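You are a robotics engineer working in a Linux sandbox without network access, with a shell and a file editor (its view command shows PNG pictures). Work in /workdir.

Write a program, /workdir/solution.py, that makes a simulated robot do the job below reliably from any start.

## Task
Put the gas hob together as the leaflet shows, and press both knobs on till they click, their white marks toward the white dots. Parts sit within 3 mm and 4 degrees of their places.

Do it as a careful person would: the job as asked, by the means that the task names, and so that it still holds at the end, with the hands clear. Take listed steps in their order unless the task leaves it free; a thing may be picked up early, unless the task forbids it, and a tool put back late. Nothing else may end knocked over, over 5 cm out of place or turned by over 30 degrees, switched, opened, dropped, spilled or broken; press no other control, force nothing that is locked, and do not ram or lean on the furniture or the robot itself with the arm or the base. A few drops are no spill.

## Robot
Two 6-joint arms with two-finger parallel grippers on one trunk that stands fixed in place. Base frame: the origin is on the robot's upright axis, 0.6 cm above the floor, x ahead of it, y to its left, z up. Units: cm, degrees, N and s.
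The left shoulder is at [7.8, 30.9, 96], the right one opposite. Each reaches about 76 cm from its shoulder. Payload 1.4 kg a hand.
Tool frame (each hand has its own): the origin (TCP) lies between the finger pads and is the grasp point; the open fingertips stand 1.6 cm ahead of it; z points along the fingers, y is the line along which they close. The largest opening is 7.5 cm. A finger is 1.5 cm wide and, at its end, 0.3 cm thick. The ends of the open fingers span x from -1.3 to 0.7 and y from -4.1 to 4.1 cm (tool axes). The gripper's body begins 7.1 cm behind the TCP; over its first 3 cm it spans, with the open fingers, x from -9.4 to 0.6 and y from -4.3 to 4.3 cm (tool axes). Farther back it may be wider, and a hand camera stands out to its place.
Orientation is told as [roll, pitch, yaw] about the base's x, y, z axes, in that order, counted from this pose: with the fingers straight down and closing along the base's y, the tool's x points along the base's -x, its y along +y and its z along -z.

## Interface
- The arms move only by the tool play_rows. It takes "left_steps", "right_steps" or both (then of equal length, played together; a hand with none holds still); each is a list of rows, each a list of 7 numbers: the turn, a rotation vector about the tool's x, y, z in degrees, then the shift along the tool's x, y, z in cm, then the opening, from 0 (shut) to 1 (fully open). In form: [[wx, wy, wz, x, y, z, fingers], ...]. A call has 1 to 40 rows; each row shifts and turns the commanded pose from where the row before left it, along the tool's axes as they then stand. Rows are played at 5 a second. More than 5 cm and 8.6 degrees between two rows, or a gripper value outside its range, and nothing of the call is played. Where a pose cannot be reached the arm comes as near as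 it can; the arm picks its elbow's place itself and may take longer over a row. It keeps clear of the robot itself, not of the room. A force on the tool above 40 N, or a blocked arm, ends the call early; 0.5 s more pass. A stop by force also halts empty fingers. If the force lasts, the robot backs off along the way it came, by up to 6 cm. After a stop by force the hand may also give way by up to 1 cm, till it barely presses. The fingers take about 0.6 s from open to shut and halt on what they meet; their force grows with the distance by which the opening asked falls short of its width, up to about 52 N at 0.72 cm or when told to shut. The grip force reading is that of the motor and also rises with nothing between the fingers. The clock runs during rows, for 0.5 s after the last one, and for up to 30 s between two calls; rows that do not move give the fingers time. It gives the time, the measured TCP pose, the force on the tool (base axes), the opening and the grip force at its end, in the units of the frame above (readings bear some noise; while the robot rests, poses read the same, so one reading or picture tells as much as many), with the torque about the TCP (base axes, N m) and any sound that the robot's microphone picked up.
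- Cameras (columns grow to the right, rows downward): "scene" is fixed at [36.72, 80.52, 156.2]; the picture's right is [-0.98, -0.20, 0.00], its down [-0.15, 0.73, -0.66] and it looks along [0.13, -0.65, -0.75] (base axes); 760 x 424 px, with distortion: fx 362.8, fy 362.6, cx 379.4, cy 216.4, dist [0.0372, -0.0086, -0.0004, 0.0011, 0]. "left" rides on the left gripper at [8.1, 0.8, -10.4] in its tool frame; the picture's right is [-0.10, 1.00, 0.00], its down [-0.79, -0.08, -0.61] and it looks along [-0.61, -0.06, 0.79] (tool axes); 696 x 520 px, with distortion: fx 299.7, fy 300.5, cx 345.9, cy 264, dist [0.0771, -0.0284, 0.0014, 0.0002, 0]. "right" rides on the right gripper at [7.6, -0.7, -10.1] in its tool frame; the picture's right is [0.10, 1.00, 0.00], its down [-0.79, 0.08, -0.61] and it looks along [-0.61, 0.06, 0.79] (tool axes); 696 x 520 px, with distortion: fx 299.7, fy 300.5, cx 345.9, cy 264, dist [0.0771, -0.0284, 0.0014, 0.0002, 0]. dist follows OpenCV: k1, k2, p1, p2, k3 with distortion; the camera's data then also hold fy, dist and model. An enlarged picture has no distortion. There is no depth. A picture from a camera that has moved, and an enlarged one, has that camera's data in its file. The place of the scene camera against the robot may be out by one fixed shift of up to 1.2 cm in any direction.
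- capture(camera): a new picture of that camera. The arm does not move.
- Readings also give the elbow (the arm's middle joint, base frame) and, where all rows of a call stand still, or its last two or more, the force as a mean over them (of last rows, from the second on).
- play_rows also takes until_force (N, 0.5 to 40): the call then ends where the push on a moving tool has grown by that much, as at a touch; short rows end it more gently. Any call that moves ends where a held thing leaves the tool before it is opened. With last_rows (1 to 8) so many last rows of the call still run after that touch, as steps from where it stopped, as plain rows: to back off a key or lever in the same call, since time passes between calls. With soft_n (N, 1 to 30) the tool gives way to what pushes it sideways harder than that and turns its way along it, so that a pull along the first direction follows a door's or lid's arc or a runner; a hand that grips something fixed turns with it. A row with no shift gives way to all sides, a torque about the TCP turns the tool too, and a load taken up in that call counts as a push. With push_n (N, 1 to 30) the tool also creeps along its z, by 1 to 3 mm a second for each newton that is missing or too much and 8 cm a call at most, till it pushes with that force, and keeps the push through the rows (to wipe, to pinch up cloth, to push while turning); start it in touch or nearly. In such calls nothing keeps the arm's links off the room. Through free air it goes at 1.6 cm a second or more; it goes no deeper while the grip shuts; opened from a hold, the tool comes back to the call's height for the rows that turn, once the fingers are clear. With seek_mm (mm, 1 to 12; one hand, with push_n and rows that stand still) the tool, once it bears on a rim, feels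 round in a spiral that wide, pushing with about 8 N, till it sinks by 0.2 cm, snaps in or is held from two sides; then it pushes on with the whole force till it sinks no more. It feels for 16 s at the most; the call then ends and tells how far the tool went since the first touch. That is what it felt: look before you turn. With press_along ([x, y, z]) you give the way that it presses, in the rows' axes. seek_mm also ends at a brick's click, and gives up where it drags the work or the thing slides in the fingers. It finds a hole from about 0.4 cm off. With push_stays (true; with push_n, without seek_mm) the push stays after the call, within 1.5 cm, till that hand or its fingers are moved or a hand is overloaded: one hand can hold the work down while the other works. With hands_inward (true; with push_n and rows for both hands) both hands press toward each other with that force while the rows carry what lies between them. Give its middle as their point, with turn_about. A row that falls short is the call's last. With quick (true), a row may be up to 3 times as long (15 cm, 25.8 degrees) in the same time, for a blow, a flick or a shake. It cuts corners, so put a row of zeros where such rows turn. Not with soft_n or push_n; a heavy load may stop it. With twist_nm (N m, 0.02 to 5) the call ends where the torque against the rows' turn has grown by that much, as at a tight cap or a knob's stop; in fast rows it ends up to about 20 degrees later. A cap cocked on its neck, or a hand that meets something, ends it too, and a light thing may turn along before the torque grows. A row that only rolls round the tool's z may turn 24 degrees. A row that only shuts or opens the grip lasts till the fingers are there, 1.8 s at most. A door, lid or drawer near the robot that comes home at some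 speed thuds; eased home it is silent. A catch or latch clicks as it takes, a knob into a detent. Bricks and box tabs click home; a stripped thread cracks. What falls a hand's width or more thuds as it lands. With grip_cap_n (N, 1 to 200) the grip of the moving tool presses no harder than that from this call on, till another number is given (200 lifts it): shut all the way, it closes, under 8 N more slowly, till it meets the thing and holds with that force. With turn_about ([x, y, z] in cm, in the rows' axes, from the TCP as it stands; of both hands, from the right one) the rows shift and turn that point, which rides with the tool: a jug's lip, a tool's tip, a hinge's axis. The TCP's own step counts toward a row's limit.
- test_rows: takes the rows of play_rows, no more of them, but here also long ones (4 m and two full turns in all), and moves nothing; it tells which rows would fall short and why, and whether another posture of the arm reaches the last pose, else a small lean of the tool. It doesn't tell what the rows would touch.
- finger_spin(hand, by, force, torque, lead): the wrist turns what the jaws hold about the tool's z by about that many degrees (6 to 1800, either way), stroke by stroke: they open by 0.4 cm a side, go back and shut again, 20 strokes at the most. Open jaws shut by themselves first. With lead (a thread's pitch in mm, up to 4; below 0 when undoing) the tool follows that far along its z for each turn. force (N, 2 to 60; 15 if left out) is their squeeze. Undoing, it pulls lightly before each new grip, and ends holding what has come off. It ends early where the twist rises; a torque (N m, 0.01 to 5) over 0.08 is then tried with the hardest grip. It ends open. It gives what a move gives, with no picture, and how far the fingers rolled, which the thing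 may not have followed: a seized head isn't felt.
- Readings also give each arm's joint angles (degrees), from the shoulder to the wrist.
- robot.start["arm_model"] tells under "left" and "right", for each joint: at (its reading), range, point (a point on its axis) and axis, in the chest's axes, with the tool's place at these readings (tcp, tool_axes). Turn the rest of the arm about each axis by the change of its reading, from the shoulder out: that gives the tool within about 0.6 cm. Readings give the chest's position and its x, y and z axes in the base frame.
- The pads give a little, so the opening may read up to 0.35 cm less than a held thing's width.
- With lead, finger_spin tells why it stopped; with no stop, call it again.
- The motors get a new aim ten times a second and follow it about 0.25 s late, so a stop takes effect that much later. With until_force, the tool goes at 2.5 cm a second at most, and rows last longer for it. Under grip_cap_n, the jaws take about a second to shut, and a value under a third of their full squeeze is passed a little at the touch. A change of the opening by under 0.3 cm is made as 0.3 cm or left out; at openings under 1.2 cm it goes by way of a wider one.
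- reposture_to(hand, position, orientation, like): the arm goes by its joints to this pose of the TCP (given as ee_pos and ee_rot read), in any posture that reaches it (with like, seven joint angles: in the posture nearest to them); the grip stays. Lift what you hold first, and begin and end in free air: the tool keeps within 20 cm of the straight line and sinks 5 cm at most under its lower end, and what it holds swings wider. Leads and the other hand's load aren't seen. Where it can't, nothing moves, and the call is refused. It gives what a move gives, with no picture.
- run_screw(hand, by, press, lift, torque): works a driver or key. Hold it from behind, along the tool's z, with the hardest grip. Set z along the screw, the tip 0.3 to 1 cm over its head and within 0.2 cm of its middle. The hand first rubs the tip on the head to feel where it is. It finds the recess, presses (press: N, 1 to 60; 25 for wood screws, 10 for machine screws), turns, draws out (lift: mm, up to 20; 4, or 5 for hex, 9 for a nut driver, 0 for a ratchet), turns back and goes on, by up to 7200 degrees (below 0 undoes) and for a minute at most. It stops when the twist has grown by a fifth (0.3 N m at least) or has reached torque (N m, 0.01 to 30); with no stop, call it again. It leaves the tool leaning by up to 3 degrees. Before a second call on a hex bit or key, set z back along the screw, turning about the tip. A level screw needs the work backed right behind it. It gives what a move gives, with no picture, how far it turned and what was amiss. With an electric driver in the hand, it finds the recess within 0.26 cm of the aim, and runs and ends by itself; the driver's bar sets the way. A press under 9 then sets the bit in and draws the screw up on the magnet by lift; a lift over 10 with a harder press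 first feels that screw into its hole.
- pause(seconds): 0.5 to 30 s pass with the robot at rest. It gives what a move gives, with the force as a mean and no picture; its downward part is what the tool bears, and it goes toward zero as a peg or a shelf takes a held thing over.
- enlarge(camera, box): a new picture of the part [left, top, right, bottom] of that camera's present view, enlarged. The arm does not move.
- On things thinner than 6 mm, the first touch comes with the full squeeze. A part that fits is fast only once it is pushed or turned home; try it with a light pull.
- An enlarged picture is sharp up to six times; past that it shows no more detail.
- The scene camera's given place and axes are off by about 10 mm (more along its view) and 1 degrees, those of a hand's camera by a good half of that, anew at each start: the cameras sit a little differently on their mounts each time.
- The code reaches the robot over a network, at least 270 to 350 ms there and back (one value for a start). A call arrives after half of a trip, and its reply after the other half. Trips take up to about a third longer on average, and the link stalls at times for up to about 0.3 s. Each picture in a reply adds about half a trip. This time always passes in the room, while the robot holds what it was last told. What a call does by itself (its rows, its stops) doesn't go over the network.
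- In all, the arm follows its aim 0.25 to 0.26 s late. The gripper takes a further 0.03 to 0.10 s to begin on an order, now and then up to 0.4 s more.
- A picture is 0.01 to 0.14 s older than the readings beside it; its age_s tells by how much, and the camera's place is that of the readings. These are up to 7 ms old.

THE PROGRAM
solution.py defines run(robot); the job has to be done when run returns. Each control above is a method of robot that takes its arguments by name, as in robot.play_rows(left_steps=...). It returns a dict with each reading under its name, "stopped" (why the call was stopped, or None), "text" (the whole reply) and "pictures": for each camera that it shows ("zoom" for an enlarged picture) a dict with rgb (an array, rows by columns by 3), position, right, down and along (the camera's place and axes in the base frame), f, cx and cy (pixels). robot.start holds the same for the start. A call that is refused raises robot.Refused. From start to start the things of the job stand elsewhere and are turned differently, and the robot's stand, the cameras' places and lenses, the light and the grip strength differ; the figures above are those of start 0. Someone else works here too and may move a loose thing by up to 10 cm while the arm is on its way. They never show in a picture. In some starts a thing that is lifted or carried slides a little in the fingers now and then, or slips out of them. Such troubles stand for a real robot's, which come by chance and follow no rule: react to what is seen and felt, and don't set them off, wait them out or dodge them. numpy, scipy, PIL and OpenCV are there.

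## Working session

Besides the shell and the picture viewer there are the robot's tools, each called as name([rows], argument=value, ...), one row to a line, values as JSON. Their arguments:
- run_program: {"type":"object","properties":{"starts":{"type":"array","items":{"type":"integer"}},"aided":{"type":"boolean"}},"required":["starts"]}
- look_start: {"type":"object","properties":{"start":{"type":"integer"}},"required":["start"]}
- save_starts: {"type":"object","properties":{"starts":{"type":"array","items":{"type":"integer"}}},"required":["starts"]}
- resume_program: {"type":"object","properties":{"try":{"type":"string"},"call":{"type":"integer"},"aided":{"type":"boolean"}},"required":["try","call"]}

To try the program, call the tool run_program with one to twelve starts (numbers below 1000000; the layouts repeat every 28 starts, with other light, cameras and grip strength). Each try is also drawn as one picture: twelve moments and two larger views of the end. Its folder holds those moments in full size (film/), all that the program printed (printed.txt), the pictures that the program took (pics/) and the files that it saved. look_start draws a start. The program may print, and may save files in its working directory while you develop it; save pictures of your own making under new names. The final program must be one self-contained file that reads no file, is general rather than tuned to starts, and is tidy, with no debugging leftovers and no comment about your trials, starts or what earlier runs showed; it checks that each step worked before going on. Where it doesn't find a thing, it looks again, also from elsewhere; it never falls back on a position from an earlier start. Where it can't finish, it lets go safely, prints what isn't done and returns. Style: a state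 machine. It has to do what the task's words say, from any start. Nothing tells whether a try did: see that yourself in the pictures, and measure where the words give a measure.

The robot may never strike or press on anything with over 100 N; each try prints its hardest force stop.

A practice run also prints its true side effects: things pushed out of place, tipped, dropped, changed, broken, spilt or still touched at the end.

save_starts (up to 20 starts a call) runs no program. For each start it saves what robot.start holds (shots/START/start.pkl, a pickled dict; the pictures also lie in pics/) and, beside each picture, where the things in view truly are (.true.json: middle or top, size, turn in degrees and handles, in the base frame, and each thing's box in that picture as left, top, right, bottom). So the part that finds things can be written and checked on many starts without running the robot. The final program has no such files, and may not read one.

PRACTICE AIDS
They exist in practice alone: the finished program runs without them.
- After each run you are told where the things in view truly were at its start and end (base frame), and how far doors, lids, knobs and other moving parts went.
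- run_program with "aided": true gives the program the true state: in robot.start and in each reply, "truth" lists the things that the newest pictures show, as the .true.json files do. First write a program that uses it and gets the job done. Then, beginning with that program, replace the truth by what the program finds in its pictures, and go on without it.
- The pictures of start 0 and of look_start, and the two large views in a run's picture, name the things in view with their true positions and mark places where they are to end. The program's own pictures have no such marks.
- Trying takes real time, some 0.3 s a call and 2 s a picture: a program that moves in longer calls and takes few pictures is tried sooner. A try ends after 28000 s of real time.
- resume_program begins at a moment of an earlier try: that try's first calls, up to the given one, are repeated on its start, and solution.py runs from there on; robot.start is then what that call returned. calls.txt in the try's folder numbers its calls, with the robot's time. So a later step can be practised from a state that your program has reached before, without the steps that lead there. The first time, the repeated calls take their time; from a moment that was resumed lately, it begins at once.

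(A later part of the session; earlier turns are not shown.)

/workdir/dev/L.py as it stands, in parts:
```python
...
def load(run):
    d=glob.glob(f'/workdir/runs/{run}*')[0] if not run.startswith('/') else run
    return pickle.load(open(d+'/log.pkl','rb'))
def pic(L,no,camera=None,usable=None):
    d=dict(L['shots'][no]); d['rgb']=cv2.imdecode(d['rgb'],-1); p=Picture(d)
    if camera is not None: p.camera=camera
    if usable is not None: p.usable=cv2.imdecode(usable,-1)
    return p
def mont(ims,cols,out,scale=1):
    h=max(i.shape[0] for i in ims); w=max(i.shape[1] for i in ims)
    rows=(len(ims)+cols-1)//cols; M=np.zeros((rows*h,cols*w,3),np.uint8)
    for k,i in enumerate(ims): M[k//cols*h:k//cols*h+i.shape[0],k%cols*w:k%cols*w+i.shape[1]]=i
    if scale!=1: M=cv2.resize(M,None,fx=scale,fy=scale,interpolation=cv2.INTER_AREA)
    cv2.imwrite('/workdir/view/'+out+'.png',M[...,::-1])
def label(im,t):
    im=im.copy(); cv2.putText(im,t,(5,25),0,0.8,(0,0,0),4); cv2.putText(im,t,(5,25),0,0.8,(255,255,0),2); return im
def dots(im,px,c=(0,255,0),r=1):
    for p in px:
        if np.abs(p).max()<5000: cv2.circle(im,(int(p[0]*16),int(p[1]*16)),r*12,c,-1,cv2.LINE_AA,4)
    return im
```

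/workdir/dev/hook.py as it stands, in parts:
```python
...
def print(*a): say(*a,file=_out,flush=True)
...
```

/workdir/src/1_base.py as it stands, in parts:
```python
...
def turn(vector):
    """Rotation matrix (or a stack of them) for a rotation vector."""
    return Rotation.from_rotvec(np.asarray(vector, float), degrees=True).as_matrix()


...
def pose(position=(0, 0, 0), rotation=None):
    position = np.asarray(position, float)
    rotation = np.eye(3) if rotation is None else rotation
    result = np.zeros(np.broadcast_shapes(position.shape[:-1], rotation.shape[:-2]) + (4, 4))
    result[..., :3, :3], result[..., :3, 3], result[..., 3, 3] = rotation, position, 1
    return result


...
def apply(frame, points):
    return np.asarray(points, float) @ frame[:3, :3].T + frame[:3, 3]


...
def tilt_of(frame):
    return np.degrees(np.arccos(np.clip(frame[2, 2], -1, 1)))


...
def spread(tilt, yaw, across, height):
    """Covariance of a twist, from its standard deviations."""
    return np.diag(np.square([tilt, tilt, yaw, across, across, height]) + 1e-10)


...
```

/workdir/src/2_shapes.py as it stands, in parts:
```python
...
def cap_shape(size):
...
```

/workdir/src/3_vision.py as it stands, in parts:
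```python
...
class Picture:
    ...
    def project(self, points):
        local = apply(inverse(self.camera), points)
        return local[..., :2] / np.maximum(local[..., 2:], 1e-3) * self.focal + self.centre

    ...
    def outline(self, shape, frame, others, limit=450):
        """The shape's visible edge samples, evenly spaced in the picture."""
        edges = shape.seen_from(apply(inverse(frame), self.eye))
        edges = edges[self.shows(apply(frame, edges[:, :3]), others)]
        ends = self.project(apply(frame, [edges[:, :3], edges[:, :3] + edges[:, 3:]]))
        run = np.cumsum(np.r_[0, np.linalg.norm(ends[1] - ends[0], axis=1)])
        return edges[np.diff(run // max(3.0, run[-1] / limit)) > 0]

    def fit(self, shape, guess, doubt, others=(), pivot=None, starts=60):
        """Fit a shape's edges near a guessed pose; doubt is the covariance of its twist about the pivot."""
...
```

```bash
cd /workdir && cat src/7_*.py
```

```text
# ---------------------------------------------------------------- the job

class State(Enum):
    FIND_HOB = auto()
    CALIBRATE = auto()
    SURVEY = auto()
    CHOOSE = auto()
    SEARCH = auto()
    LOCATE = auto()
    PLAN = auto()
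    APPROACH = auto()
    PICK = auto()
    LIFT = auto()
    OFFER = auto()
    CARRY = auto()
    SEAT = auto()
    PRESS = auto()
    INSPECT = auto()
    SET_DOWN = auto()
    RECOVER = auto()
    FINISH = auto()
    DONE = auto()


class Assembly:
    """The state machine; each state is the method of its name and returns the next state."""

    MAX_TRIES = 7
    MAX_TROUBLES = 30
    # poses of the left hand as x, y, z, yaw and lean; the right hand's are their mirror images
    REST = (27, 33, 100, 0, 10)
    OVERVIEWS = [(30, 12, 108, -15, 12), (32, 20, 112, -30, 5), (30, 5, 112, 0, 22)]
    # the same, counted from the hob
    CALIBRATION_VIEWS = [(-4, 8, 17, -30, 0), (0, 12, 12, 25, 10), (2, 8, 10, -25, 35), (-2, 6, 12, -75, 10),
                         (-9, 6, 8, -30, 0)]
    LEAFLET_VIEW = (-2, 12, 22, -15, 50)
    SURVEY_VIEWS = [(8, 34, 14, 0, 20), (-10, 34, 17, 0, 0)]
    SEARCH_VIEWS = [(-8, 12, 20, -10, 0), (6, 14, 17, -10, 15), (-2, 42, 12, 20, 5), (-16, 30, 10, -30, 0),
                    (-16, 8, 14, -40, 0)]

    def __init__(self, robot):
        self.robot = robot
        self.arms = [Arm(robot, side) for side in ("left", "right")]
        self.uncalibrated = list(self.arms)
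        self.steps = leaflet_steps()
        self.world = World([step.shape for step in self.steps])
        self.hob = self.world.hob
        self.calibration = Calibration(self.hob, self.arms)
        self.planner = Planner(self.world)
        self.step = self.part = self.grasp = None
        self.origin = None  # where the part in hand was taken from
        self.errand = None  # the state that deals with it once it is lifted
        self.offered = None  # the other hand's grasp, while that holds the part out
        self.holding = False

    def run(self):
        state, troubles = State.FIND_HOB, 0
        while state is not State.DONE:
            try:
                state = getattr(self, state.name.lower())()
            except (Trouble, self.robot.Refused) as trouble:
                print(f"{state.name}: {trouble}")
                troubles += 1
                if state is State.FINISH:
                    break
                state = State.RECOVER if troubles < self.MAX_TROUBLES else State.FINISH
        undone = [step.name for step in self.steps if step.seated is None]
        print("Not done: " + ", ".join(undone) if undone else "The hob is assembled.")

    # states

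    def find_hob(self):
        self.use(self.uncalibrated[-1] if self.uncalibrated else self.arm)
        for view in self.OVERVIEWS:
            self.travel(self.mirrored(view))
            if self.arm in self.uncalibrated and not calibrate_mount(self.arm):
                continue
            fit = find_hob(self.arm.view(), self.hob.shape)
            if fit:
                self.calibration.anchor(self.arm, fit, afresh=len(self.uncalibrated) != 1)
                self.hob.sure = True
                return State.CALIBRATE if self.arm in self.uncalibrated else State.CHOOSE
        print("The hob was not found.")
        return State.FINISH

    def calibrate(self):
        sightings = 0
        for view in self.CALIBRATION_VIEWS:
            self.travel(self.hob.pose @ self.mirrored(view))
            sightings += self.look()[1]
        if sightings < 3:
            raise Trouble("the hob is not where it seemed to be")
        self.uncalibrated.remove(self.arm)
        return State.FIND_HOB if self.uncalibrated else State.SURVEY

    def survey(self):
        for arm in self.arms:
            self.use(arm)
            if not self.world.leaflet.sure:
                self.travel(self.hob.pose @ self.mirrored(self.LEAFLET_VIEW))
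                self.world.find_leaflet(self.look()[0])
            for view in self.SURVEY_VIEWS:
                self.scan_from(view)
        return State.CHOOSE

    def choose(self):
        if not self.hob.sure:
            return State.FIND_HOB
        self.step = next((step for step in self.steps if step.seated is None), None)
        if self.step is None or self.step.tries == self.MAX_TRIES:
            return State.FINISH
        self.step.tries += 1
        parts = [part for part in self.world.loose if part.shape is self.step.shape]
        self.part = min(parts, key=lambda part: 50 if part.pose is None else np.linalg.norm(part.place - self.home()))
        return State.SEARCH if self.part.pose is None else State.LOCATE

    def search(self):
        arms = sorted(self.arms, key=lambda arm: -arm.sign * self.step.home[1])
        for arm, view in itertools.product(arms, self.SURVEY_VIEWS + self.SEARCH_VIEWS):
            self.use(arm)
            picture, middle = self.scan_from(view)
            if self.part.sure or self.step.tries > 1 and self.find_tumbled(picture, middle, 30):
                return State.CHOOSE
        print(f"The {self.step.name} was not found.")
        return State.FINISH

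    def locate(self):
        part = self.part
        for swing in (0, 40, -40):
            self.face(part, swing)
            picture = self.look()[0]
            self.world.scan(picture, part.place, 18)
            if self.step.tries == 1 and part.sure and self.close_look(1.5, 0.2) or self.find_tumbled(picture, part.place, 20):
                self.world.level_tray(picture, part)
                return State.PLAN
        return State.SEARCH

    def plan(self):
        """A part goes straight to its place, else to where it is easier to take, else to the other hand."""
        arms, least, self.errand = [self.arm] if self.offered else self.arms, BLOCKED, None
        for errand, targets, detour in ((State.CARRY, self.homes(), 0), (State.SET_DOWN, self.stopovers(), 9),
                                        (State.OFFER, self.planner.handovers(), 100)):
            grasp = self.planner.grasp(arms, self.part, targets, least - detour)
            if grasp:
                self.grasp, self.errand, least = grasp, errand, grasp.cost + detour
        if self.errand is None:
            raise Trouble(f"no way to grasp the {self.step.name}")
        return State.APPROACH

    def approach(self):
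        part, grasp, planned = self.part, self.grasp, self.part.place
        self.use(grasp.arm)
        if self.offered:
            self.travel(grasp.withdrawn(part.pose @ grasp.hold, 8))
            if not self.world.refit(self.arm.view(), part, 2.5, 0.8) or not self.close_look(2, 0.3):
                raise Trouble(f"the {self.step.name} is not seen in the other hand")
            self.arm.move(grasp.withdrawn(part.pose @ grasp.hold, 4.5), speed=4)
            return State.PICK
        self.travel(grasp.withdrawn(part.pose @ grasp.hold, 4.5))
        self.world.scan(self.look()[0], planned, 14)
        if np.linalg.norm(part.place - planned) > 2.5:
            raise Trouble(f"the {self.step.name} has been moved")
        self.origin = part.pose
        return State.PICK

    def pick(self):
        part, grasp, arm = self.part, self.grasp, self.arm
        self.planner.mishaps.append(part.pose @ grasp.hold)  # till it is seen to have worked
        arm.set_opening(grasp.opening)
        for distance, doubt in ((1.8, 0.5), (0.4, 0.2)):
            if not self.close_look(0.7, doubt):
                raise Trouble(f"the {self.step.name} is not before the hand")
            arm.move(grasp.withdrawn(part.pose @ grasp.hold, distance + 0.1), speed=4)
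            arm.nudge(grasp.withdrawn(part.pose @ grasp.hold, distance), FINGERTIP, (2, 2, 0.15, 0.1 + distance / 4))
        if not self.close_look(0.5, 0.12):
            raise Trouble(f"the {self.step.name} is not between the fingers")
        if arm.nudge(part.pose @ grasp.hold, FINGERTIP, (1.5, 2, 0.13, 0.07)) > min(2 + self.step.tries, 5):
            raise Trouble(f"the fingers do not get to the {self.step.name}")
        grasp.hold = inverse(part.pose) @ arm.tool
        self.holding = True
        arm.shut(gently=grasp.width > 0.3)
        if arm.opening > grasp.width + 0.1:
            self.let_go()
            raise Trouble(f"the fingers have caught more than the {self.step.name}")
        self.check_grip()
        return State.LIFT

    def lift(self):
        self.arm.load = self.part.shape.weight
        if self.offered:
            giving = self.end_offer()
            giving.release(7)
            giving.arm.follow(self.planner.route(giving.arm, self.mirrored(self.REST, giving.arm)))
        else:
            self.arm.move(raised(self.arm.tool, 2.0), speed=4)
        self.check_hold(3, 0.2)
        self.planner.mishaps.pop()
        return self.errand

    def offer(self):
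        """Hold out a part that was taken by its underside, so that the other hand can take it by its top."""
        if not self.aim_at(self.planner.handovers()):
            raise Trouble(f"the {self.step.name} cannot be held out")
        self.travel(self.grasp.target @ self.grasp.hold)
        self.check_hold(2, 0.15)
        self.world.giving_hand = Thing(hand_shape(self.arm.opening), self.arm.tool)
        self.offered, self.holding = self.grasp, False
        self.arm = next(arm for arm in self.arms if arm is not self.arm)
        return State.PLAN

    def carry(self):
        if not self.aim_at(self.homes()):
            return State.SET_DOWN
        self.travel(self.over_home(self.step.depth + 2.5))
        self.sight_hob()
        self.check_hold(2, 0.15)
        return State.SEAT

    def seat(self):
        step, arm = self.step, self.arm
        arm.heard = ""
        for aside in [(0, 0), (0, 0), (0.15, 0), (-0.08, 0.13), (-0.08, -0.13)]:
            arm.move(self.over_home(step.depth + 0.6), speed=4)
            self.sight_hob()
            self.check_hold(1, 0.08)
            foot = inverse(self.grasp.hold)[:3, 3]
            arm.nudge(self.over_home(step.depth + 0.25, aside), foot, (1.0, 1.0, 0.07, 0.15))
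            for height in np.arange(step.depth - 0.3, step.rest + 0.1, -0.65):
                arm.nudge(self.over_home(height, aside), foot, (1.5, 1.2, 0.1, 0.1), tries=4)
            centring = (apply(self.hob.pose, step.home) - self.home())[:2]
            arm.nudge(self.over_home(step.rest, centring), foot, (1.5, 1.2, 0.08, 0.1), tries=4)
            if self.height_over_home() < step.rest + 0.25:
                return State.PRESS if step.shape.clicks else State.INSPECT
        raise Trouble(f"the {step.name} does not go down into its place")

    def press(self):
        arm, unloaded = self.arm, self.arm.joints
        for force in (10, 15, 20, 24, 28, HARDEST_PUSH):
            arm.push_down(arm.joints, (force - 4, force, force, force))
            if arm.clicked:
                break
        arm.push_down(unloaded, (8, 4, 3))
        if not arm.clicked:
            raise Trouble(f"the {self.step.name} has not clicked")
        return State.INSPECT

    def inspect(self):
        step, part = self.step, self.part
        self.let_go()
        for swing in (0, 40):
            self.face(part, swing, [self.arm])
            self.sight_hob()
            if self.close_look(1.5, 0.15):
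                found = inverse(self.hob.pose) @ part.pose
                askew = abs(wrapped(yaw_of(found), part.shape.period)) if part.shape.period else 0
                offset = found[:3, 3] - step.home
                if max(np.hypot(*offset[:2]), abs(offset[2])) < 0.2 + 0.05 * step.tries and max(tilt_of(found), askew) < 3:
                    step.seated = level((*found[:2, 3], step.home[2]), yaw_of(found))
                    self.world.loose.remove(part)
                    self.hob.shape = assembly_shape([(done.shape, done.seated) for done in self.steps
                                                     if done.seated is not None])
                    return State.CHOOSE
        raise Trouble(f"the {step.name} does not sit right")

    def set_down(self):
        if not self.aim_at(self.stopovers()):
            self.aim_at(self.origin[None])
        arm, goal = self.arm, self.grasp.target @ self.grasp.hold
        self.travel(raised(goal, 2.5))
        self.look()
        arm.move(raised(goal, 0.2), speed=4)
        arm.push_down(arm.joints, (2, 4, 4, 1))
        self.let_go()
        return State.CHOOSE

    def recover(self):
        if self.offered:
            self.take_back()
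        if self.holding and self.gripping():
            return State.SET_DOWN
        lost = self.holding
        self.let_go()
        if lost:
            self.world.let_fall(self.part)
        return State.FIND_HOB if self.uncalibrated else State.CHOOSE

    def finish(self):
        if self.offered:
            self.take_back()
        if self.holding:
            self.set_down()
        self.travel(self.mirrored(self.REST))
        return State.DONE

    # moving

    def mirrored(self, view, arm=None):
        x, y, z, yaw, lean = view
        sign = (arm or self.arm).sign
        return pose((x, y * sign, z), attitude(yaw * sign, lean))

    def use(self, arm):
        """Change over to an arm, once the other one is out of its way."""
        if arm is not self.arm:
            self.travel(self.mirrored(self.REST))
            self.arm = arm

    def travel(self, goal):
        if self.hob.pose is None:
            self.arm.move(goal)
        elif self.holding:
            self.arm.follow(self.planner.route(self.arm, goal, self.part, self.grasp.hold), speed=9)
            self.check_grip()
        else:
            self.arm.follow(self.planner.route(self.arm, goal))

    def face(self, part, swing, arms=None):
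        arm, goal = self.planner.viewpoint(arms or self.arms, part, 8 + 0.8 * part.shape.radius, swing)
        self.use(arm)
        self.travel(goal)

    def home(self):
        """Where the present step's part belongs."""
        holder = self.step.holder
        return apply(self.hob.pose, (*holder.seated[:2, 3], self.step.home[2]) if holder else self.step.home)

    def homes(self):
        """The poses in which it fits there."""
        yaws = yaw_of(self.hob.pose) + np.arange(0, 360, self.step.shape.period or 15)
        return np.array([level(self.home(), yaw) for yaw in yaws])

    def stopovers(self):
        return self.planner.stopovers(min(self.arms, key=lambda arm: arm.span(self.home())), self.part)

    def aim_at(self, targets):
        """Choose the best of the targets, given how the part now sits in the fingers; tells whether it will do."""
        if len(targets) == 0:
            return False
        self.grasp = self.planner.put(replace(self.grasp, cost=0), self.part, targets)
        return self.grasp.cost < BLOCKED

    def over_home(self, height, aside=(0, 0)):
        """The tool pose that holds the part at a height over its place."""
        return level(self.home() + (*aside, height), yaw_of(self.grasp.target)) @ self.grasp.hold

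    def height_over_home(self):
        self.follow_hand()
        return self.part.place[2] - self.home()[2]

    def let_go(self):
        self.follow_hand()
        self.holding = False
        if self.grasp and self.grasp.arm is self.arm and self.arm.grip < 1:
            self.grasp.release(3.5)
        else:
            self.arm.move(raised(self.arm.tool, 3.5), speed=5)

    def end_offer(self):
        giving, self.offered, self.world.giving_hand.pose = self.offered, None, None
        return giving

    def take_back(self):
        """Call off a handover: the part stays in the hand that holds it out."""
        self.let_go()
        self.use(self.offered.arm)
        self.grasp, self.holding = self.end_offer(), True

    # looking and feeling

    def follow_hand(self):
        if self.holding:
            self.part.pose = self.arm.tool @ inverse(self.grasp.hold)

    def look(self):
        """A wide picture, and whether the hob showed in it to correct the arm's pose."""
        self.follow_hand()
        picture = self.arm.view()
        return picture, self.calibration.sight(self.arm, picture, self.world.blockers(self.hob))

    def sight_hob(self):
        self.hob.sure = self.look()[1]
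        if not self.hob.sure:
            raise Trouble("the hob is not where it was")

    def scan_from(self, view):
        self.travel(self.hob.pose @ self.mirrored(view))
        picture = self.look()[0]
        middle = picture.on_plane(picture.size * [[0.5, 0.35]], self.world.table)[0]
        self.world.scan(picture, middle, 30)
        return picture, middle

    def find_tumbled(self, picture, middle, reach):
        """Seek the present part, lying any way up; what the wide picture suggests is checked in enlarged ones."""
        part, world = self.part, self.world
        middles = [np.r_[middle[:2], height + 2] for height in (world.table, self.hob.place[2])]
        fits = world.tumbled(picture.without(world.blockers(part)), part, middles, reach, places=5, ways=2)
        for guess in [part.pose] * part.sure + [fit.pose for fit in fits[:4] if fit.score > 0.38]:
            outline = apply(guess, part.shape.hull)
            fits = world.tumbled(self.arm.view(outline), part, [outline.mean(0)], 1.5, places=1, ways=12)
            if fits and fits[0].score > part.shape.enough + 0.05:
                part.pose, part.sure = fits[0].pose, True
                return True
        return False

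    def close_look(self, tilt, shift):
        """Refit the present part in an enlarged picture; tells whether it is there."""
        picture = self.arm.view(apply(self.part.pose, self.part.shape.hull))
        return self.world.refit(picture, self.part, tilt, shift)

    def gripping(self):
        return max(self.grasp.grip.width - 0.6, 0.03) < self.arm.opening < self.grasp.width + 0.5

    def check_grip(self):
        if not self.gripping():
            raise Trouble(f"the fingers do not hold the {self.step.name}")

    def check_hold(self, tilt, shift):
        """See how the part sits in the fingers."""
        self.check_grip()
        self.follow_hand()
        picture = self.arm.view(apply(self.part.pose, self.part.shape.hull))
        if not self.world.refit_held(picture, self.part, self.arm.tool, tilt, shift):
            raise Trouble(f"the {self.step.name} is not seen in the fingers")
        self.grasp.hold = inverse(self.part.pose) @ self.arm.tool


def run(robot):
    Assembly(robot).run()
```

```bash
cd /workdir && cat dev/S.py dev/tu.py dev/hook.py dev/mk.sh dev/ed.py; cat dev/s.sh dev/l.sh
```

```text
exec(open('/workdir/dev/L.py').read())
class _R:
    Refused=KeyError
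    def reposture_to(s,**k): return s.start
def restore(run,call=None,L=None):
    L=L or load(run); E=L['extra']; calls=sorted(k for k in E if k!='start'); call=calls[-1] if call is None else calls[call] if call<=0 else call
    R=E[call]; r=_R(); r.start=E['start']; s=Assembly(r); w=s.world; al=[w.leaflet]+w.trays+w.loose
    if 'names' in R:
        pool=list(al); al=[]
        for n in R['names']: t=[x for x in pool if x.shape.name==n][0]; pool.remove(t); al.append(t)
    else:
        order=['leaflet','tray','pan support','drip plate','large burner base','large flame ring','small burner base','knob','small flame ring','large burner cap','small burner cap']
        al.sort(key=lambda t:order.index(t.shape.name))
    c=s.calibration; c.state,c.doubt=R['state'],R['doubt']; c._publish(); s.uncalibrated=[]; s.arm=s.arms[R['arm']]
    for a,(m,b,p) in zip(s.arms,R['arms']): a.mount,a.breakaway,c.postures[a]=m,b,p; a.joints=p
    for t,(p,u,l) in zip(al,R['things']):
        t.pose,t.sure=p,u
        if not l and t in w.loose: w.loose.remove(t)
    for x,p in zip(s.steps,R['seated']): x.seated=p
    d=[(x.shape,x.seated) for x in s.steps if x.seated is not None]
    if d: s.hob.shape=assembly_shape(d)
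    s.choose(); return s
def euler(hold): return Rotation.from_matrix(hold[:3,:3]@np.diag([-1,1,-1.])).as_euler('xyz',degrees=True).round()*[1,-1,1]
def explain(s,targets=None,M=1100):
    P,part=s.planner,s.part; tg=s.homes() if targets is None else targets
    print(s.step.name,part.place,round(yaw_of(part.pose)),round(tilt_of(part.pose)),s.home())
    for sty in [x for a in s.arms for x in grasp_styles(a,part.shape)]:
        holds=np.array([level((0,0,0),b) for b in sty.grip.bearings])@sty.hold; tk=P._costs(sty,part.pose@holds,part); k=tk.argmin()
        if tk[k]<M and sty.arm.solve(part.pose@holds[k])[1]<1:
            j,sh=sty.arm.solve(part.pose@holds[k]); g=P.put(replace(sty,hold=holds[k],cost=0),part,tg); j2,sh2=sty.arm.solve(g.target@holds[k])
            print('  ',sty.arm.side[0],sty.grip.radius,euler(holds[k]),f'take {tk[k]:.1f} room {P.clearance(part.pose@holds[k:k+1],sty.opening,part)[0]:.2f} short {sh:.2f}',j.round(),f'put {g.cost:.1f} short {sh2:.2f} room {P.clearance(g.target@holds[k:k+1],sty.opening,part)[0]:.2f}',j2.round())
exec(open('/workdir/dev/S.py').read())
import time
def show(p,part,fits,n):
    return [label(dots(cv2.resize(p.rgb,(696,520)),p.project(apply(f.pose,p.outline(part.shape,f.pose,())[:,:3]))*696/p.size[0]),f'{f.score:.2f} n{f.samples} t{tilt_of(f.pose):.0f} z{f.pose[2,3]:.1f}') for f in fits[:n]]
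def brief(fits,n=8): return ' | '.join(f'{f.score:.2f} n{f.samples} t{tilt_of(f.pose):.0f} {f.pose[:3,3].round(1)}' for f in fits[:n])


# ---- development hooks
import pickle, time, sys
np.set_printoptions(precision=2, suppress=True, linewidth=200)
LOG=[]; SHOTS=[]; _out=open('log.txt','w'); say=print
def print(*a): say(*a,file=_out,flush=True)
_pi=Picture.__init__
def _init(s,shot):
    _pi(s,shot); s.no=len(SHOTS); d=dict(shot); d['rgb']=cv2.imencode('.png',np.asarray(shot['rgb']))[1]; SHOTS.append(d)
Picture.__init__=_init
_pf=Picture.fit
def _fit(s,shape,guess,doubt,others=(),pivot=None,starts=60):
    t=time.process_time(); r=_pf(s,shape,guess,doubt,others,pivot,starts)
    pv=guess[:3,3] if pivot is None else pivot
    nm=getattr(shape,'name','?')
    print(f'   fit#{len(LOG)} p{s.no} {nm} {sys._getframe(1).f_code.co_name}<{sys._getframe(2).f_code.co_name}<{sys._getframe(3).f_code.co_name} sc {r.score:.2f} n {r.samples} d {twist_between(guess,r.pose,pv)} {time.process_time()-t:.1f}s')
    e=s.outline(shape,r.pose,others)
    LOG.append(dict(no=s.no,name=nm,camera=s.camera.copy(),guess=guess.copy(),doubt=doubt,pivot=pivot,others=[(getattr(o.shape,'name','?'),o.pose.copy()) for o in others],pose=r.pose,score=r.score,usable=cv2.imencode('.png',s.usable)[1],px=s.project(apply(r.pose,e[:,:3])),by='<'.join(sys._getframe(k).f_code.co_name for k in(2,3,4,5)),starts=starts))
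    return r
Picture.fit=_fit
_nu=Arm.nudge; _pu=Arm._pulse; PULSES=[]
def _pulse(s,steps):
    b=s.joints; br=s.breakaway.copy(); _pu(s,steps); PULSES.append((steps,s.joints-b,br,s.load,b))
def _nudge(s,goal,point,tolerance,tries=8):
    n=len(PULSES); a=twist_between(s.tool,goal,apply(s.tool,point)); r=_nu(s,goal,point,tolerance,tries)
    print(f'   nudge {len(PULSES)-n} {a} -> {twist_between(s.tool,goal,apply(s.tool,point))} {r:.1f} F{s.force} t{s.reply["clock"]}')
    return r
Arm.nudge=_nudge; Arm._pulse=_pulse
EXTRA={}
def _wrap(name):
    f=getattr(Assembly,name)
    def g(s):
        print(f'== {name} {s.arm.side} {s.step.name if s.step else ""} t{s.arm.reply["clock"]} real{time.time()-T0:.0f}'); r=f(s)
        if name=='plan':
            e=Rotation.from_matrix(s.grasp.hold[:3,:3]@np.diag([-1,1,-1.])).as_euler('xyz',degrees=True); print('   grasp',s.grasp.arm.side,s.grasp.grip.radius,e,round(s.grasp.cost,1),s.errand.name,'part',s.part.place,round(tilt_of(s.part.pose),1))
        if name=='inspect':
            f_=inverse(s.hob.pose)@s.part.pose; print('   SEATED',s.step.name,f_[:3,3]-s.step.home,round(tilt_of(f_),1),round(wrapped(yaw_of(f_),s.part.shape.period or 1e-6),1))
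        return r
    setattr(Assembly,name,g)
for _s in State:
    if _s is not State.DONE: _wrap(_s.name.lower())
T0=time.time()
_so=Arm.set_opening; _pd=Arm.push_down; _hh=Assembly.height_over_home; _rd=Arm._read
def _set(s,o): _so(s,o); print(f'   open {o:.1f} -> {s.opening}')
def _push(s,q,F): a=s.tool; _pd(s,q,F); print('   push',max(F),twist_between(a,s.tool,a[:3,3]),s.force)
def _h(s): r=_hh(s); print('   height',s.part.place-s.home(),'open',s.arm.opening); return r
KEYS=set()
_sd=Arm.send
def _send(s,c,**o):
    _sd(s,c,**o)
    if o: print('   shut',o,s.opening,s.reply[s.side+'_grip_force'])
Arm.send=_send
def _read(s,r):
    _rd(s,r)
    for k in r:
        if 'sound' in k or 'hear' in k: print('   SOUND',k,r[k])
    if set(r)-KEYS: print('   keys',set(r)-KEYS); KEYS.update(r)
    if any(w in r.get('text','').lower() for w in('click','thud','sound')): print('   TEXT',r['text'][-200:].replace('\n',' | '))
Arm.set_opening=_set; Arm.push_down=_push; Assembly.height_over_home=_h; Arm._read=_read
_run=run
def run(robot):
    try: _run(robot)
    except Exception:
        import traceback; print('CRASH',traceback.format_exc()); say('CRASHED, see log.txt')
    finally: pickle.dump(dict(log=LOG,shots=SHOTS,pulses=PULSES,extra=EXTRA),open('log.pkl','wb'))
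# ---- snapshots for resuming
class _Count:
    def __init__(s,r): s._r=r; s.n=0; s.start=r.start; s.Refused=r.Refused
    def __getattr__(s,k):
        f=getattr(s._r,k)
        def g(**a): s.n+=1; return f(**a)
        return g
RESUME=None
_ai=Assembly.__init__; _ch=Assembly.choose; _fh=Assembly.find_hob
def _ainit(s,robot):
    r=_Count(robot)
    if RESUME: r.start={**RESUME['start'],**{k:v for k,v in robot.start.items() if k not in('pictures','arm_model','chest position','chest axes')}}; r.n=RESUME['n']
    _ai(s,r); s._all=[s.world.leaflet]+s.world.trays+s.world.loose
    EXTRA['start']=dict(r.start,pictures={k:dict(v,rgb=np.zeros_like(v['rgb'])) for k,v in r.start['pictures'].items()})
def _choose(s):
    c=s.calibration; print('   call',s.robot.n)
    EXTRA[s.robot.n]=dict(n=s.robot.n,state=c.state.copy(),doubt=c.doubt.copy(),arms=[(a.mount.copy(),a.breakaway.copy(),c.postures[a]) for a in s.arms],arm=s.arms.index(s.arm),
        things=[(t.pose,t.sure,t in s.world.loose) for t in s._all],seated=[x.seated for x in s.steps],names=[t.shape.name for t in s._all])
    return _ch(s)
def _find(s):
    global RESUME
    R=RESUME
    if not R: return _fh(s)
    RESUME=None; c=s.calibration; c.state,c.doubt=R['state'],R['doubt']; c._publish(); s.uncalibrated=[]; s.arm=s.arms[R['arm']]
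    for a,(m,b,p) in zip(s.arms,R['arms']): a.mount,a.breakaway,c.postures[a]=m,b,p
    for t,(p,u,l) in zip(s._all,R['things']):
        t.pose,t.sure=p,u
        if not l and t in s.world.loose: s.world.loose.remove(t)
    for x,p in zip(s.steps,R['seated']): x.seated=p
    d=[(x.shape,x.seated) for x in s.steps if x.seated is not None]
    if d: s.hob.shape=assembly_shape(d)
    s.steps=s.steps[:len(d)+R['more']]
    return State.CHOOSE
Assembly.__init__=_ainit; Assembly.choose=_choose; Assembly.find_hob=_find
#!/bin/bash
cd /workdir; cat src/[1-9]*.py "$@" > solution.py; python3 -c "import ast;ast.parse(open('solution.py').read())"
def ed(p,*pairs):
    p='/workdir/'+p; s=open(p).read()
    for a,b in zip(pairs[::2],pairs[1::2]):
        assert s.count(a)==1,(p,s.count(a),a); s=s.replace(a,b)
    open(p,'w').write(s)
def between(p,a,b,new):
    p='/workdir/'+p; s=open(p).read(); i=s.index(a); j=s.index(b,i+1); open(p,'w').write(s[:i]+new+s[j:])
#!/bin/bash
for d in /workdir/runs/$1*; do echo "## $d $(grep '^==' $d/log.txt | tail -1 | grep -o 'real.*')"; grep -n -E "${2:-^[A-Z]|TEXT|SOUND}" $d/log.txt | cut -c1-${3:-170}; done
#!/bin/bash
sed -n "$2,$3p" /workdir/runs/$1/log.txt | sed -e 's/  */ /g' -e 's/<[a-z_<>]*//' -e 's/\[ /[/g' -e 's/ [0-9.]*s$//' -e 's/ (.* burner)//' | cut -c1-${4:-160}
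```

```bash
cd /workdir && cat dev/L.py dev/w.py dev/resume.py dev/T.py dev/p1.py; ls runs | tail -30; ls runs/023_start133; nproc
```

```text
# offline access to the solution's library + logs
import glob,pickle,sys
_src=''.join(open(f).read() for f in sorted(glob.glob('/workdir/src/*.py')))
exec(compile(_src,'src','exec'))
np.set_printoptions(precision=2, suppress=True, linewidth=200)
def load(run):
    d=glob.glob(f'/workdir/runs/{run}*')[0] if not run.startswith('/') else run
    return pickle.load(open(d+'/log.pkl','rb'))
def pic(L,no,camera=None,usable=None):
    d=dict(L['shots'][no]); d['rgb']=cv2.imdecode(d['rgb'],-1); p=Picture(d)
    if camera is not None: p.camera=camera
    if usable is not None: p.usable=cv2.imdecode(usable,-1)
    return p
def mont(ims,cols,out,scale=1):
    h=max(i.shape[0] for i in ims); w=max(i.shape[1] for i in ims)
    rows=(len(ims)+cols-1)//cols; M=np.zeros((rows*h,cols*w,3),np.uint8)
    for k,i in enumerate(ims): M[k//cols*h:k//cols*h+i.shape[0],k%cols*w:k%cols*w+i.shape[1]]=i
    if scale!=1: M=cv2.resize(M,None,fx=scale,fy=scale,interpolation=cv2.INTER_AREA)
    cv2.imwrite('/workdir/view/'+out+'.png',M[...,::-1])
def label(im,t):
    im=im.copy(); cv2.putText(im,t,(5,25),0,0.8,(0,0,0),4); cv2.putText(im,t,(5,25),0,0.8,(255,255,0),2); return im
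def dots(im,px,c=(0,255,0),r=1):
    for p in px:
        if np.abs(p).max()<5000: cv2.circle(im,(int(p[0]*16),int(p[1]*16)),r*12,c,-1,cv2.LINE_AA,4)
    return im
# w.py scale cols run:id run:id ...
exec(open('/workdir/dev/L.py').read())
ims=[]; C={}
for a in sys.argv[3:]:
    if ':' in a: r,a=a.split(':')
    L=C.get(r) or C.setdefault(r,load(r)); k=int(a); f=L['log'][k]; p=pic(L,f['no']); ims.append(label(dots(cv2.resize(p.rgb,(696,520)),f['px']*696/p.size[0],r=1),f"{k} {f['name']} {f['score']:.2f}"))
mont(ims,int(sys.argv[2]),'a',float(sys.argv[1]))
# resume.py run call steps [extra files] : builds solution.py that goes on from that call for so many steps
import sys,pickle,zlib,base64,os
E=pickle.load(open(f'/workdir/runs/{sys.argv[1]}/log.pkl','rb'))['extra']; R=dict(E[int(sys.argv[2])],start=E['start'],more=int(sys.argv[3]))
open('/tmp/res.py','w').write(f"import zlib,base64\nRESUME=pickle.loads(zlib.decompress(base64.b64decode({base64.b64encode(zlib.compress(pickle.dumps(R)))!r})))\n")
os.system('/workdir/dev/mk.sh dev/hook.py /tmp/res.py '+' '.join(sys.argv[4:]))
import json,glob,numpy as np
def truth(s):
    out=[]
    for f in sorted(glob.glob(f'/workdir/shots/{s}/pics/*.true.json')):
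        t=json.load(open(f))
        for x in (t if isinstance(t,list) else t['things']):
            if not any(y['name']==x['name'] and y.get('centre')==x.get('centre') for y in out): out.append(x)
    return out
exec(open('/workdir/dev/L.py').read())
sys.path.insert(0,'/workdir/dev'); from T import truth
import time,os
class R:
    Refused=KeyError
    def reposture_to(s,**k): return s.start
for s in [int(a) for a in sys.argv[1:]] or range(28):
    tr=truth(s); t=[x for x in tr if x['name']=='gas hob'][0]; r=R(); r.start=pickle.load(open(f'/workdir/shots/{s}/start.pkl','rb')); arms=[Arm(r,x) for x in('left','right')]
    steps=leaflet_steps(); w=World([x.shape for x in steps]); w.hob.pose=level(t['centre'][:2]+[t['foot_top_z'][0]+6.2],t['yaw']+90)@pose((-1,0,0)); w.leaflet.pose=w.hob.pose@level((24.5,0,-6.2))
    left=list(tr)
    for th in w.loose+w.trays:
        c=[x for x in left if th.shape.name in x['name']]
        if c: left.remove(c[0]); x=c[0]; th.pose=level(x['centre'][:2]+[x['foot_top_z'][0]],x['yaw']+90); th.sure=True
    P=Planner(w); o=f'{s:2d} '; t0=time.time()
    for st in steps:
        place=apply(w.hob.pose,st.home); c=[x for x in w.loose if x.shape is st.shape and x.sure]
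        if not c: o+='?? '; continue
        part=min(c,key=lambda x:np.linalg.norm(x.place-place)); g=P.grasp(arms,part,np.array([level(place,y) for y in yaw_of(w.hob.pose)+np.arange(0,360,st.shape.period or 15)]))
        if os.environ.get('V','#') in st.name:
            tg=np.array([level(place,y) for y in yaw_of(w.hob.pose)+np.arange(0,360,st.shape.period or 15)])
            print(st.name,part.place,yaw_of(part.pose),place)
            for sty in grasp_styles(arms[st.burner=='small'],part.shape):
                holds=np.array([level((0,0,0),b) for b in sty.grip.bearings])@sty.hold; tk=P._costs(sty,part.pose@holds,part); k=tk.argmin()
                if tk[k]<float(os.environ.get("M",1100)) and P.strain(sty.arm,part.pose@holds)[k]<1000:
                    e=Rotation.from_matrix(holds[k][:3,:3]@np.diag([-1,1,-1.])).as_euler('xyz',degrees=True).round()
                    print('  ',sty.grip.radius,e,f'{sty.cost:.1f} take {tk[k]:.1f} room {P.clearance(part.pose@holds[k:k+1],sty.opening,part)[0]:.2f} put {P.put(replace(sty,hold=holds[k],cost=0),part,tg).cost:.1f}',sty.arm.solve(part.pose@holds[k])[0].round())
        if g is None: o+=f'NONE({np.linalg.norm(part.place[:2]-arms[st.burner=="small"].pivots[0,:2]):.0f}) '
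        else:
            e=Rotation.from_matrix(g.hold[:3,:3]@np.diag([-1,1,-1.])).as_euler('xyz',degrees=True)
            o+=('' if (g.arm.side=='left')==(st.burner=='large') else 'X')+('w' if g.grip.radius else '')+f'{-e[1]:.0f}'+(f'r{abs(e[0]):.0f}' if abs(e[0])>1 else '')+f':{g.cost:.0f} '
        w.loose.remove(part); st.seated=level(st.home); w.hob.shape=assembly_shape([(x.shape,x.seated) for x in steps if x.seated is not None])
    print(o,f'{time.time()-t0:.0f}s',flush=True)
017_start22
017_start24
017_start26
017_start4
017_start8
018_start13
019_start13
020_start13
021_start1
021_start11
021_start13
021_start14
021_start17
021_start20
021_start21
021_start23
021_start5
021_start8
022_start13
022_start8
023_start113
023_start117
023_start120
023_start123
023_start126
023_start128
023_start129
023_start132
023_start133
023_start135
calls.txt
film
film.png
log.pkl
log.txt
pics
printed.txt
solution.py
2
```

View /workdir/start0/pics/000_scene.png

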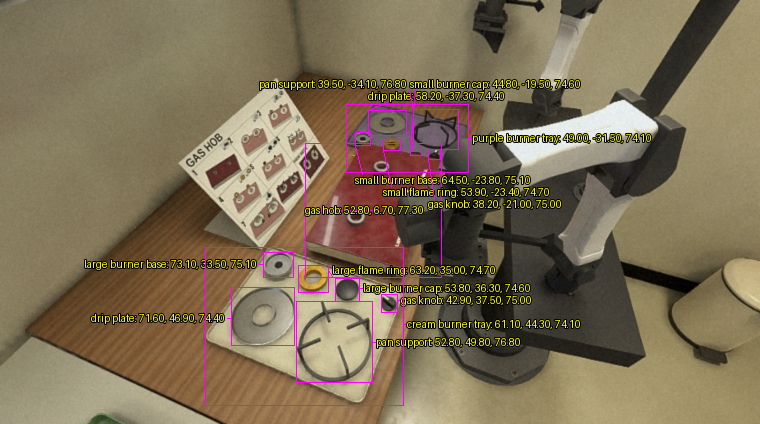

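```bash
cd /workdir && cat > /tmp/a.py <<'E'
exec(open('/workdir/dev/L.py').read())
ims=[]
for r,ks in (('023_start133',(399,422,430)),('023_start120',(247,272))):
    L=load(r)
    for k in ks:
        f=L['log'][k]; p=pic(L,f['no']); ims.append(label(cv2.resize(p.rgb,(696,520)),f"{k} p{f['no']} {p.size}"))
mont(ims,3,'a',0.8)
E
python3 /tmp/a.py; grep -n "^==\|^[A-Z]" runs/023_start133/log.txt | sed -n '40,90p' | cut -c1-150
```

```text
421:== seat right small burner base (small burner) t541.3 real619
429:== inspect right small burner base (small burner) t570.9 real670
436:== choose right small burner base (small burner) t579.8 real681
437:== locate right small flame ring (small burner) t579.8 real681
443:== plan right small flame ring (small burner) t585.7 real688
445:== pick right small flame ring (small burner) t585.7 real689
459:== carry right small flame ring (small burner) t633.2 real728
462:== seat right small flame ring (small burner) t640.5 real740
469:== inspect right small flame ring (small burner) t665.0 real772
476:== choose right small flame ring (small burner) t673.9 real784
477:== locate right large flame ring (large burner) t673.9 real784
483:== plan left large flame ring (large burner) t686.6 real795
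485:== pick left large flame ring (large burner) t686.6 real796
499:== carry left large flame ring (large burner) t722.2 real828
502:== seat left large flame ring (large burner) t729.5 real839
509:== inspect left large flame ring (large burner) t747.8 real862
516:== choose left large flame ring (large burner) t757.1 real870
517:== locate left large burner cap (large burner) t757.1 real870
524:== plan left large burner cap (large burner) t763.0 real875
526:== pick left large burner cap (large burner) t763.0 real876
540:== carry left large burner cap (large burner) t786.6 real897
543:== seat left large burner cap (large burner) t793.8 real906
550:== inspect left large burner cap (large burner) t807.6 real918
557:== choose left large burner cap (large burner) t816.3 real925
558:== locate left small burner cap (small burner) t816.3 real925
565:== plan right small burner cap (small burner) t827.8 real933
567:== pick right small burner cap (small burner) t827.8 real935
592:== carry right small burner cap (small burner) t855.3 real958
594:CARRY: the right arm stopped: stopped in row 6 (right hand): the held thing left the tool; the commanded pose is now the measured one
595:== recover right small burner cap (small burner) t860.1 real961
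599:== choose right small burner cap (small burner) t866.7 real964
600:== locate right small burner cap (small burner) t866.7 real964
632:== plan right small burner cap (small burner) t883.4 real980
634:== pick right small burner cap (small burner) t883.4 real983
668:== carry right small burner cap (small burner) t928.7 real1034
669:CARRY: the small burner cap (small burner) cannot be put down as it is held
670:== recover right small burner cap (small burner) t928.7 real1034
671:== set_down right small burner cap (small burner) t928.7 real1034
676:== choose right small burner cap (small burner) t944.9 real1050
677:== locate right small burner cap (small burner) t944.9 real1050
694:== plan right small burner cap (small burner) t963.5 real1071
696:== pick right small burner cap (small burner) t963.5 real1073
713:== carry right small burner cap (small burner) t996.9 real1100
714:CARRY: the small burner cap (small burner) cannot be put down as it is held
715:== recover right small burner cap (small burner) t996.9 real1100
716:== set_down right small burner cap (small burner) t996.9 real1100
721:== choose right small burner cap (small burner) t1011.9 real1114
722:== locate right small burner cap (small burner) t1011.9 real1114
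741:== search right small burner cap (small burner) t1031.0 real1130
809:The small burner cap (small burner) was not found.
810:== finish left small burner cap (small burner) t1116.5 real1199
```

View /workdir/view/a.png

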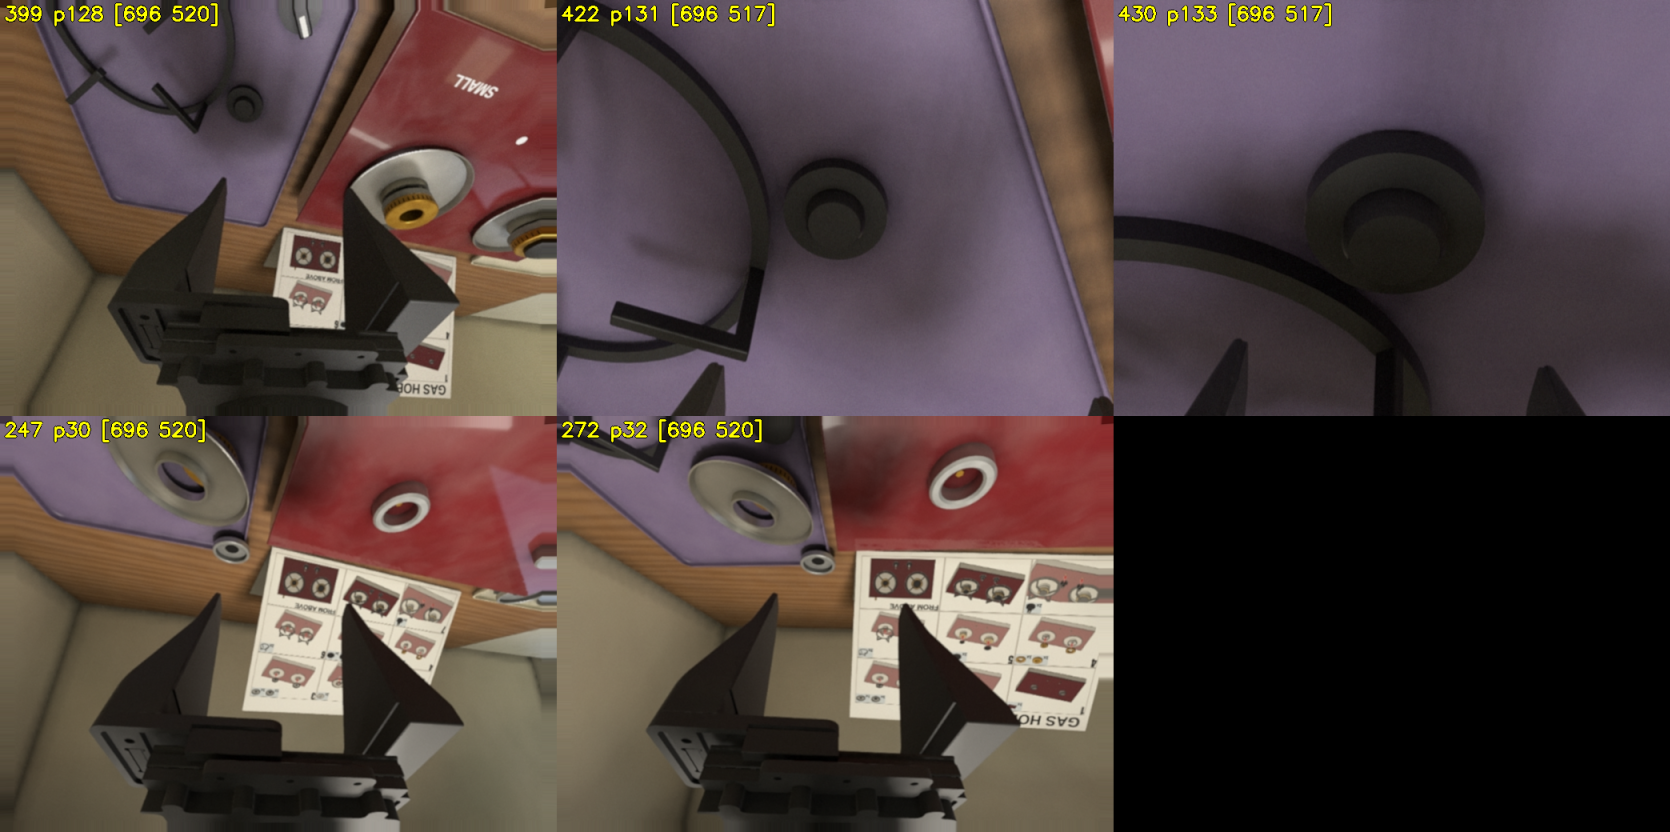

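```bash
cd /workdir && grep -n "small burner cap" runs/023_start133/log.txt | grep "fit#" | grep -v _seek | sed -n '1,60p' | cut -c1-150 | awk '{print $2,$3,$7,$9,$11}' | tr '\n' ';'; cat > /tmp/a.py <<'E'
exec(open('/workdir/dev/tu.py').read())
L=load('023_start133'); ims=[]
sh=cap_shape('small')
def enh(p): return np.clip((cv2.GaussianBlur(p.rgb,(0,0),1).astype(float)-15)*6,0,255).astype(np.uint8)
def crop(p,im,c,r):
    u=p.project(c); k=r*p.focal[0]/np.linalg.norm(c-p.eye); s=260/k
    M=np.array([[s,0,260-s*u[0]],[0,s,260-s*u[1]]]); return cv2.warpAffine(im,M,(520,520),flags=cv2.INTER_CUBIC),M
for k in (422,430):
    f=L['log'][k]; p=pic(L,f['no'],f['camera'],f['usable'])
    g=f['pose']@pose((0,0,1.86),turn((180,0,0)))
    r=p.fit(sh,g,spread(4,4,0.2,0.2),starts=200); print(r.score,r.samples,tilt_of(r.pose),r.pose[:3,3])
    im,M=crop(p,enh(p),g[:3,3],3); ims.append(im)
    ims.append(dots(im.copy(),p.project(apply(r.pose,p.outline(sh,r.pose,())[:,:3]))@M[:,:2].T+M[:,2]))
    im2=im.copy()
    for e,w in zip(p.edges@M[:,:2].T+M[:,2],p.weights): dots(im2,[e],(int(255*w),0,int(255*(1-w))))
    ims.append(im2)
mont(ims,3,'a',1)
E
python3 /tmp/a.py
```

```text
fit#297 p69 thorough_fit<refit<scan 0.64 84;fit#303 p71 thorough_fit<refit<scan 0.73 124;fit#372 p121 thorough_fit<refit<scan 0.64 92;fit#373 p122 thorough_fit<refit<close_look 0.75 194;fit#378 p123 thorough_fit<refit<scan 0.66 104;fit#379 p124 thorough_fit<refit<close_look 0.70 194;fit#380 p125 thorough_fit<refit<close_look 0.67 195;fit#381 p126 thorough_fit<refit<close_look 0.59 195;fit#382 p126 thorough_fit<refit<close_look 0.59 195;fit#383 p126 thorough_fit<refit<close_look 0.59 195;fit#384 p126 thorough_fit<refit<close_look 0.59 195;fit#385 p127 thorough_fit<refit_held<check_hold 0.61 142;fit#386 p127 refit_held<check_hold<pick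 0.61 142;fit#387 p127 refit_held<check_hold<pick 0.47 153;fit#388 p127 refit_held<check_hold<pick 0.60 141;fit#389 p127 refit_held<check_hold<pick 0.21 143;fit#390 p127 refit_held<check_hold<pick 0.27 159;fit#391 p127 refit_held<check_hold<pick 0.19 154;fit#392 p127 refit_held<check_hold<pick 0.19 98;fit#395 p128 thorough_fit<refit<scan 0.09 90;fit#396 p128 thorough_fit<refit<scan 0.09 91;fit#397 p128 thorough_fit<refit<scan 0.11 92;fit#398 p128 thorough_fit<refit<scan 0.09 91;fit#405 p129 thorough_fit<refit<scan 0.09 90;fit#406 p129 thorough_fit<refit<scan 0.11 90;fit#407 p129 thorough_fit<refit<scan 0.21 87;fit#408 p129 thorough_fit<refit<scan 0.11 90;fit#415 p130 thorough_fit<refit<scan 0.09 89;fit#416 p130 thorough_fit<refit<scan 0.09 88;fit#417 p130 thorough_fit<refit<scan 0.30 91;fit#418 p130 thorough_fit<refit<scan 0.09 88;fit#422 p131 thorough_fit<refit<close_look 0.62 191;fit#429 p132 thorough_fit<refit<scan 0.67 107;fit#430 p133 thorough_fit<refit<close_look 0.58 194;fit#431 p133 thorough_fit<refit<close_look 0.64 194;fit#432 p134 thorough_fit<refit<close_look 0.60 194;fit#433 p134 thorough_fit<refit<close_look 0.60 194;fit#434 p134 thorough_fit<refit<close_look 0.60 194;fit#435 p134 thorough_fit<refit<close_look 0.60 194;fit#436 p135 thorough_fit<refit<close_look 0.60 194;fit#437 p135 thorough_fit<refit<close_look 0.60 194;fit#438 p135 thorough_fit<refit<close_look 0.60 194;fit#439 p135 thorough_fit<refit<close_look 0.60 194;fit#440 p136 thorough_fit<refit_held<check_hold 0.53 146;fit#441 p136 thorough_fit<refit_held<check_hold 0.54 145;fit#442 p136 thorough_fit<refit_held<check_hold 0.54 145;fit#443 p136 thorough_fit<refit_held<check_hold 0.54 145;fit#444 p136 refit_held<check_hold<pick 0.54 145;fit#445 p136 refit_held<check_hold<pick 0.53 146;fit#446 p136 refit_held<check_hold<pick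 0.41 141;fit#447 p136 refit_held<check_hold<pick 0.31 159;fit#448 p136 refit_held<check_hold<pick 0.23 154;fit#449 p136 refit_held<check_hold<pick 0.19 140;fit#450 p136 refit_held<check_hold<pick 0.16 113;fit#453 p137 thorough_fit<refit<scan 0.77 86;fit#458 p138 thorough_fit<refit<scan 0.70 92;fit#464 p139 thorough_fit<refit<scan 0.76 86;fit#465 p140 thorough_fit<refit<close_look 0.65 195;fit#470 p142 thorough_fit<refit<close_look 0.76 84;fit#471 p143 thorough_fit<refit<close_look 0.75 47;0.575655124603094 300 179.91564746936336 [ 52.86 -20.86  76.82]
0.4679476910649331 306 179.64064844831736 [ 52.81 -21.03  76.45]
```

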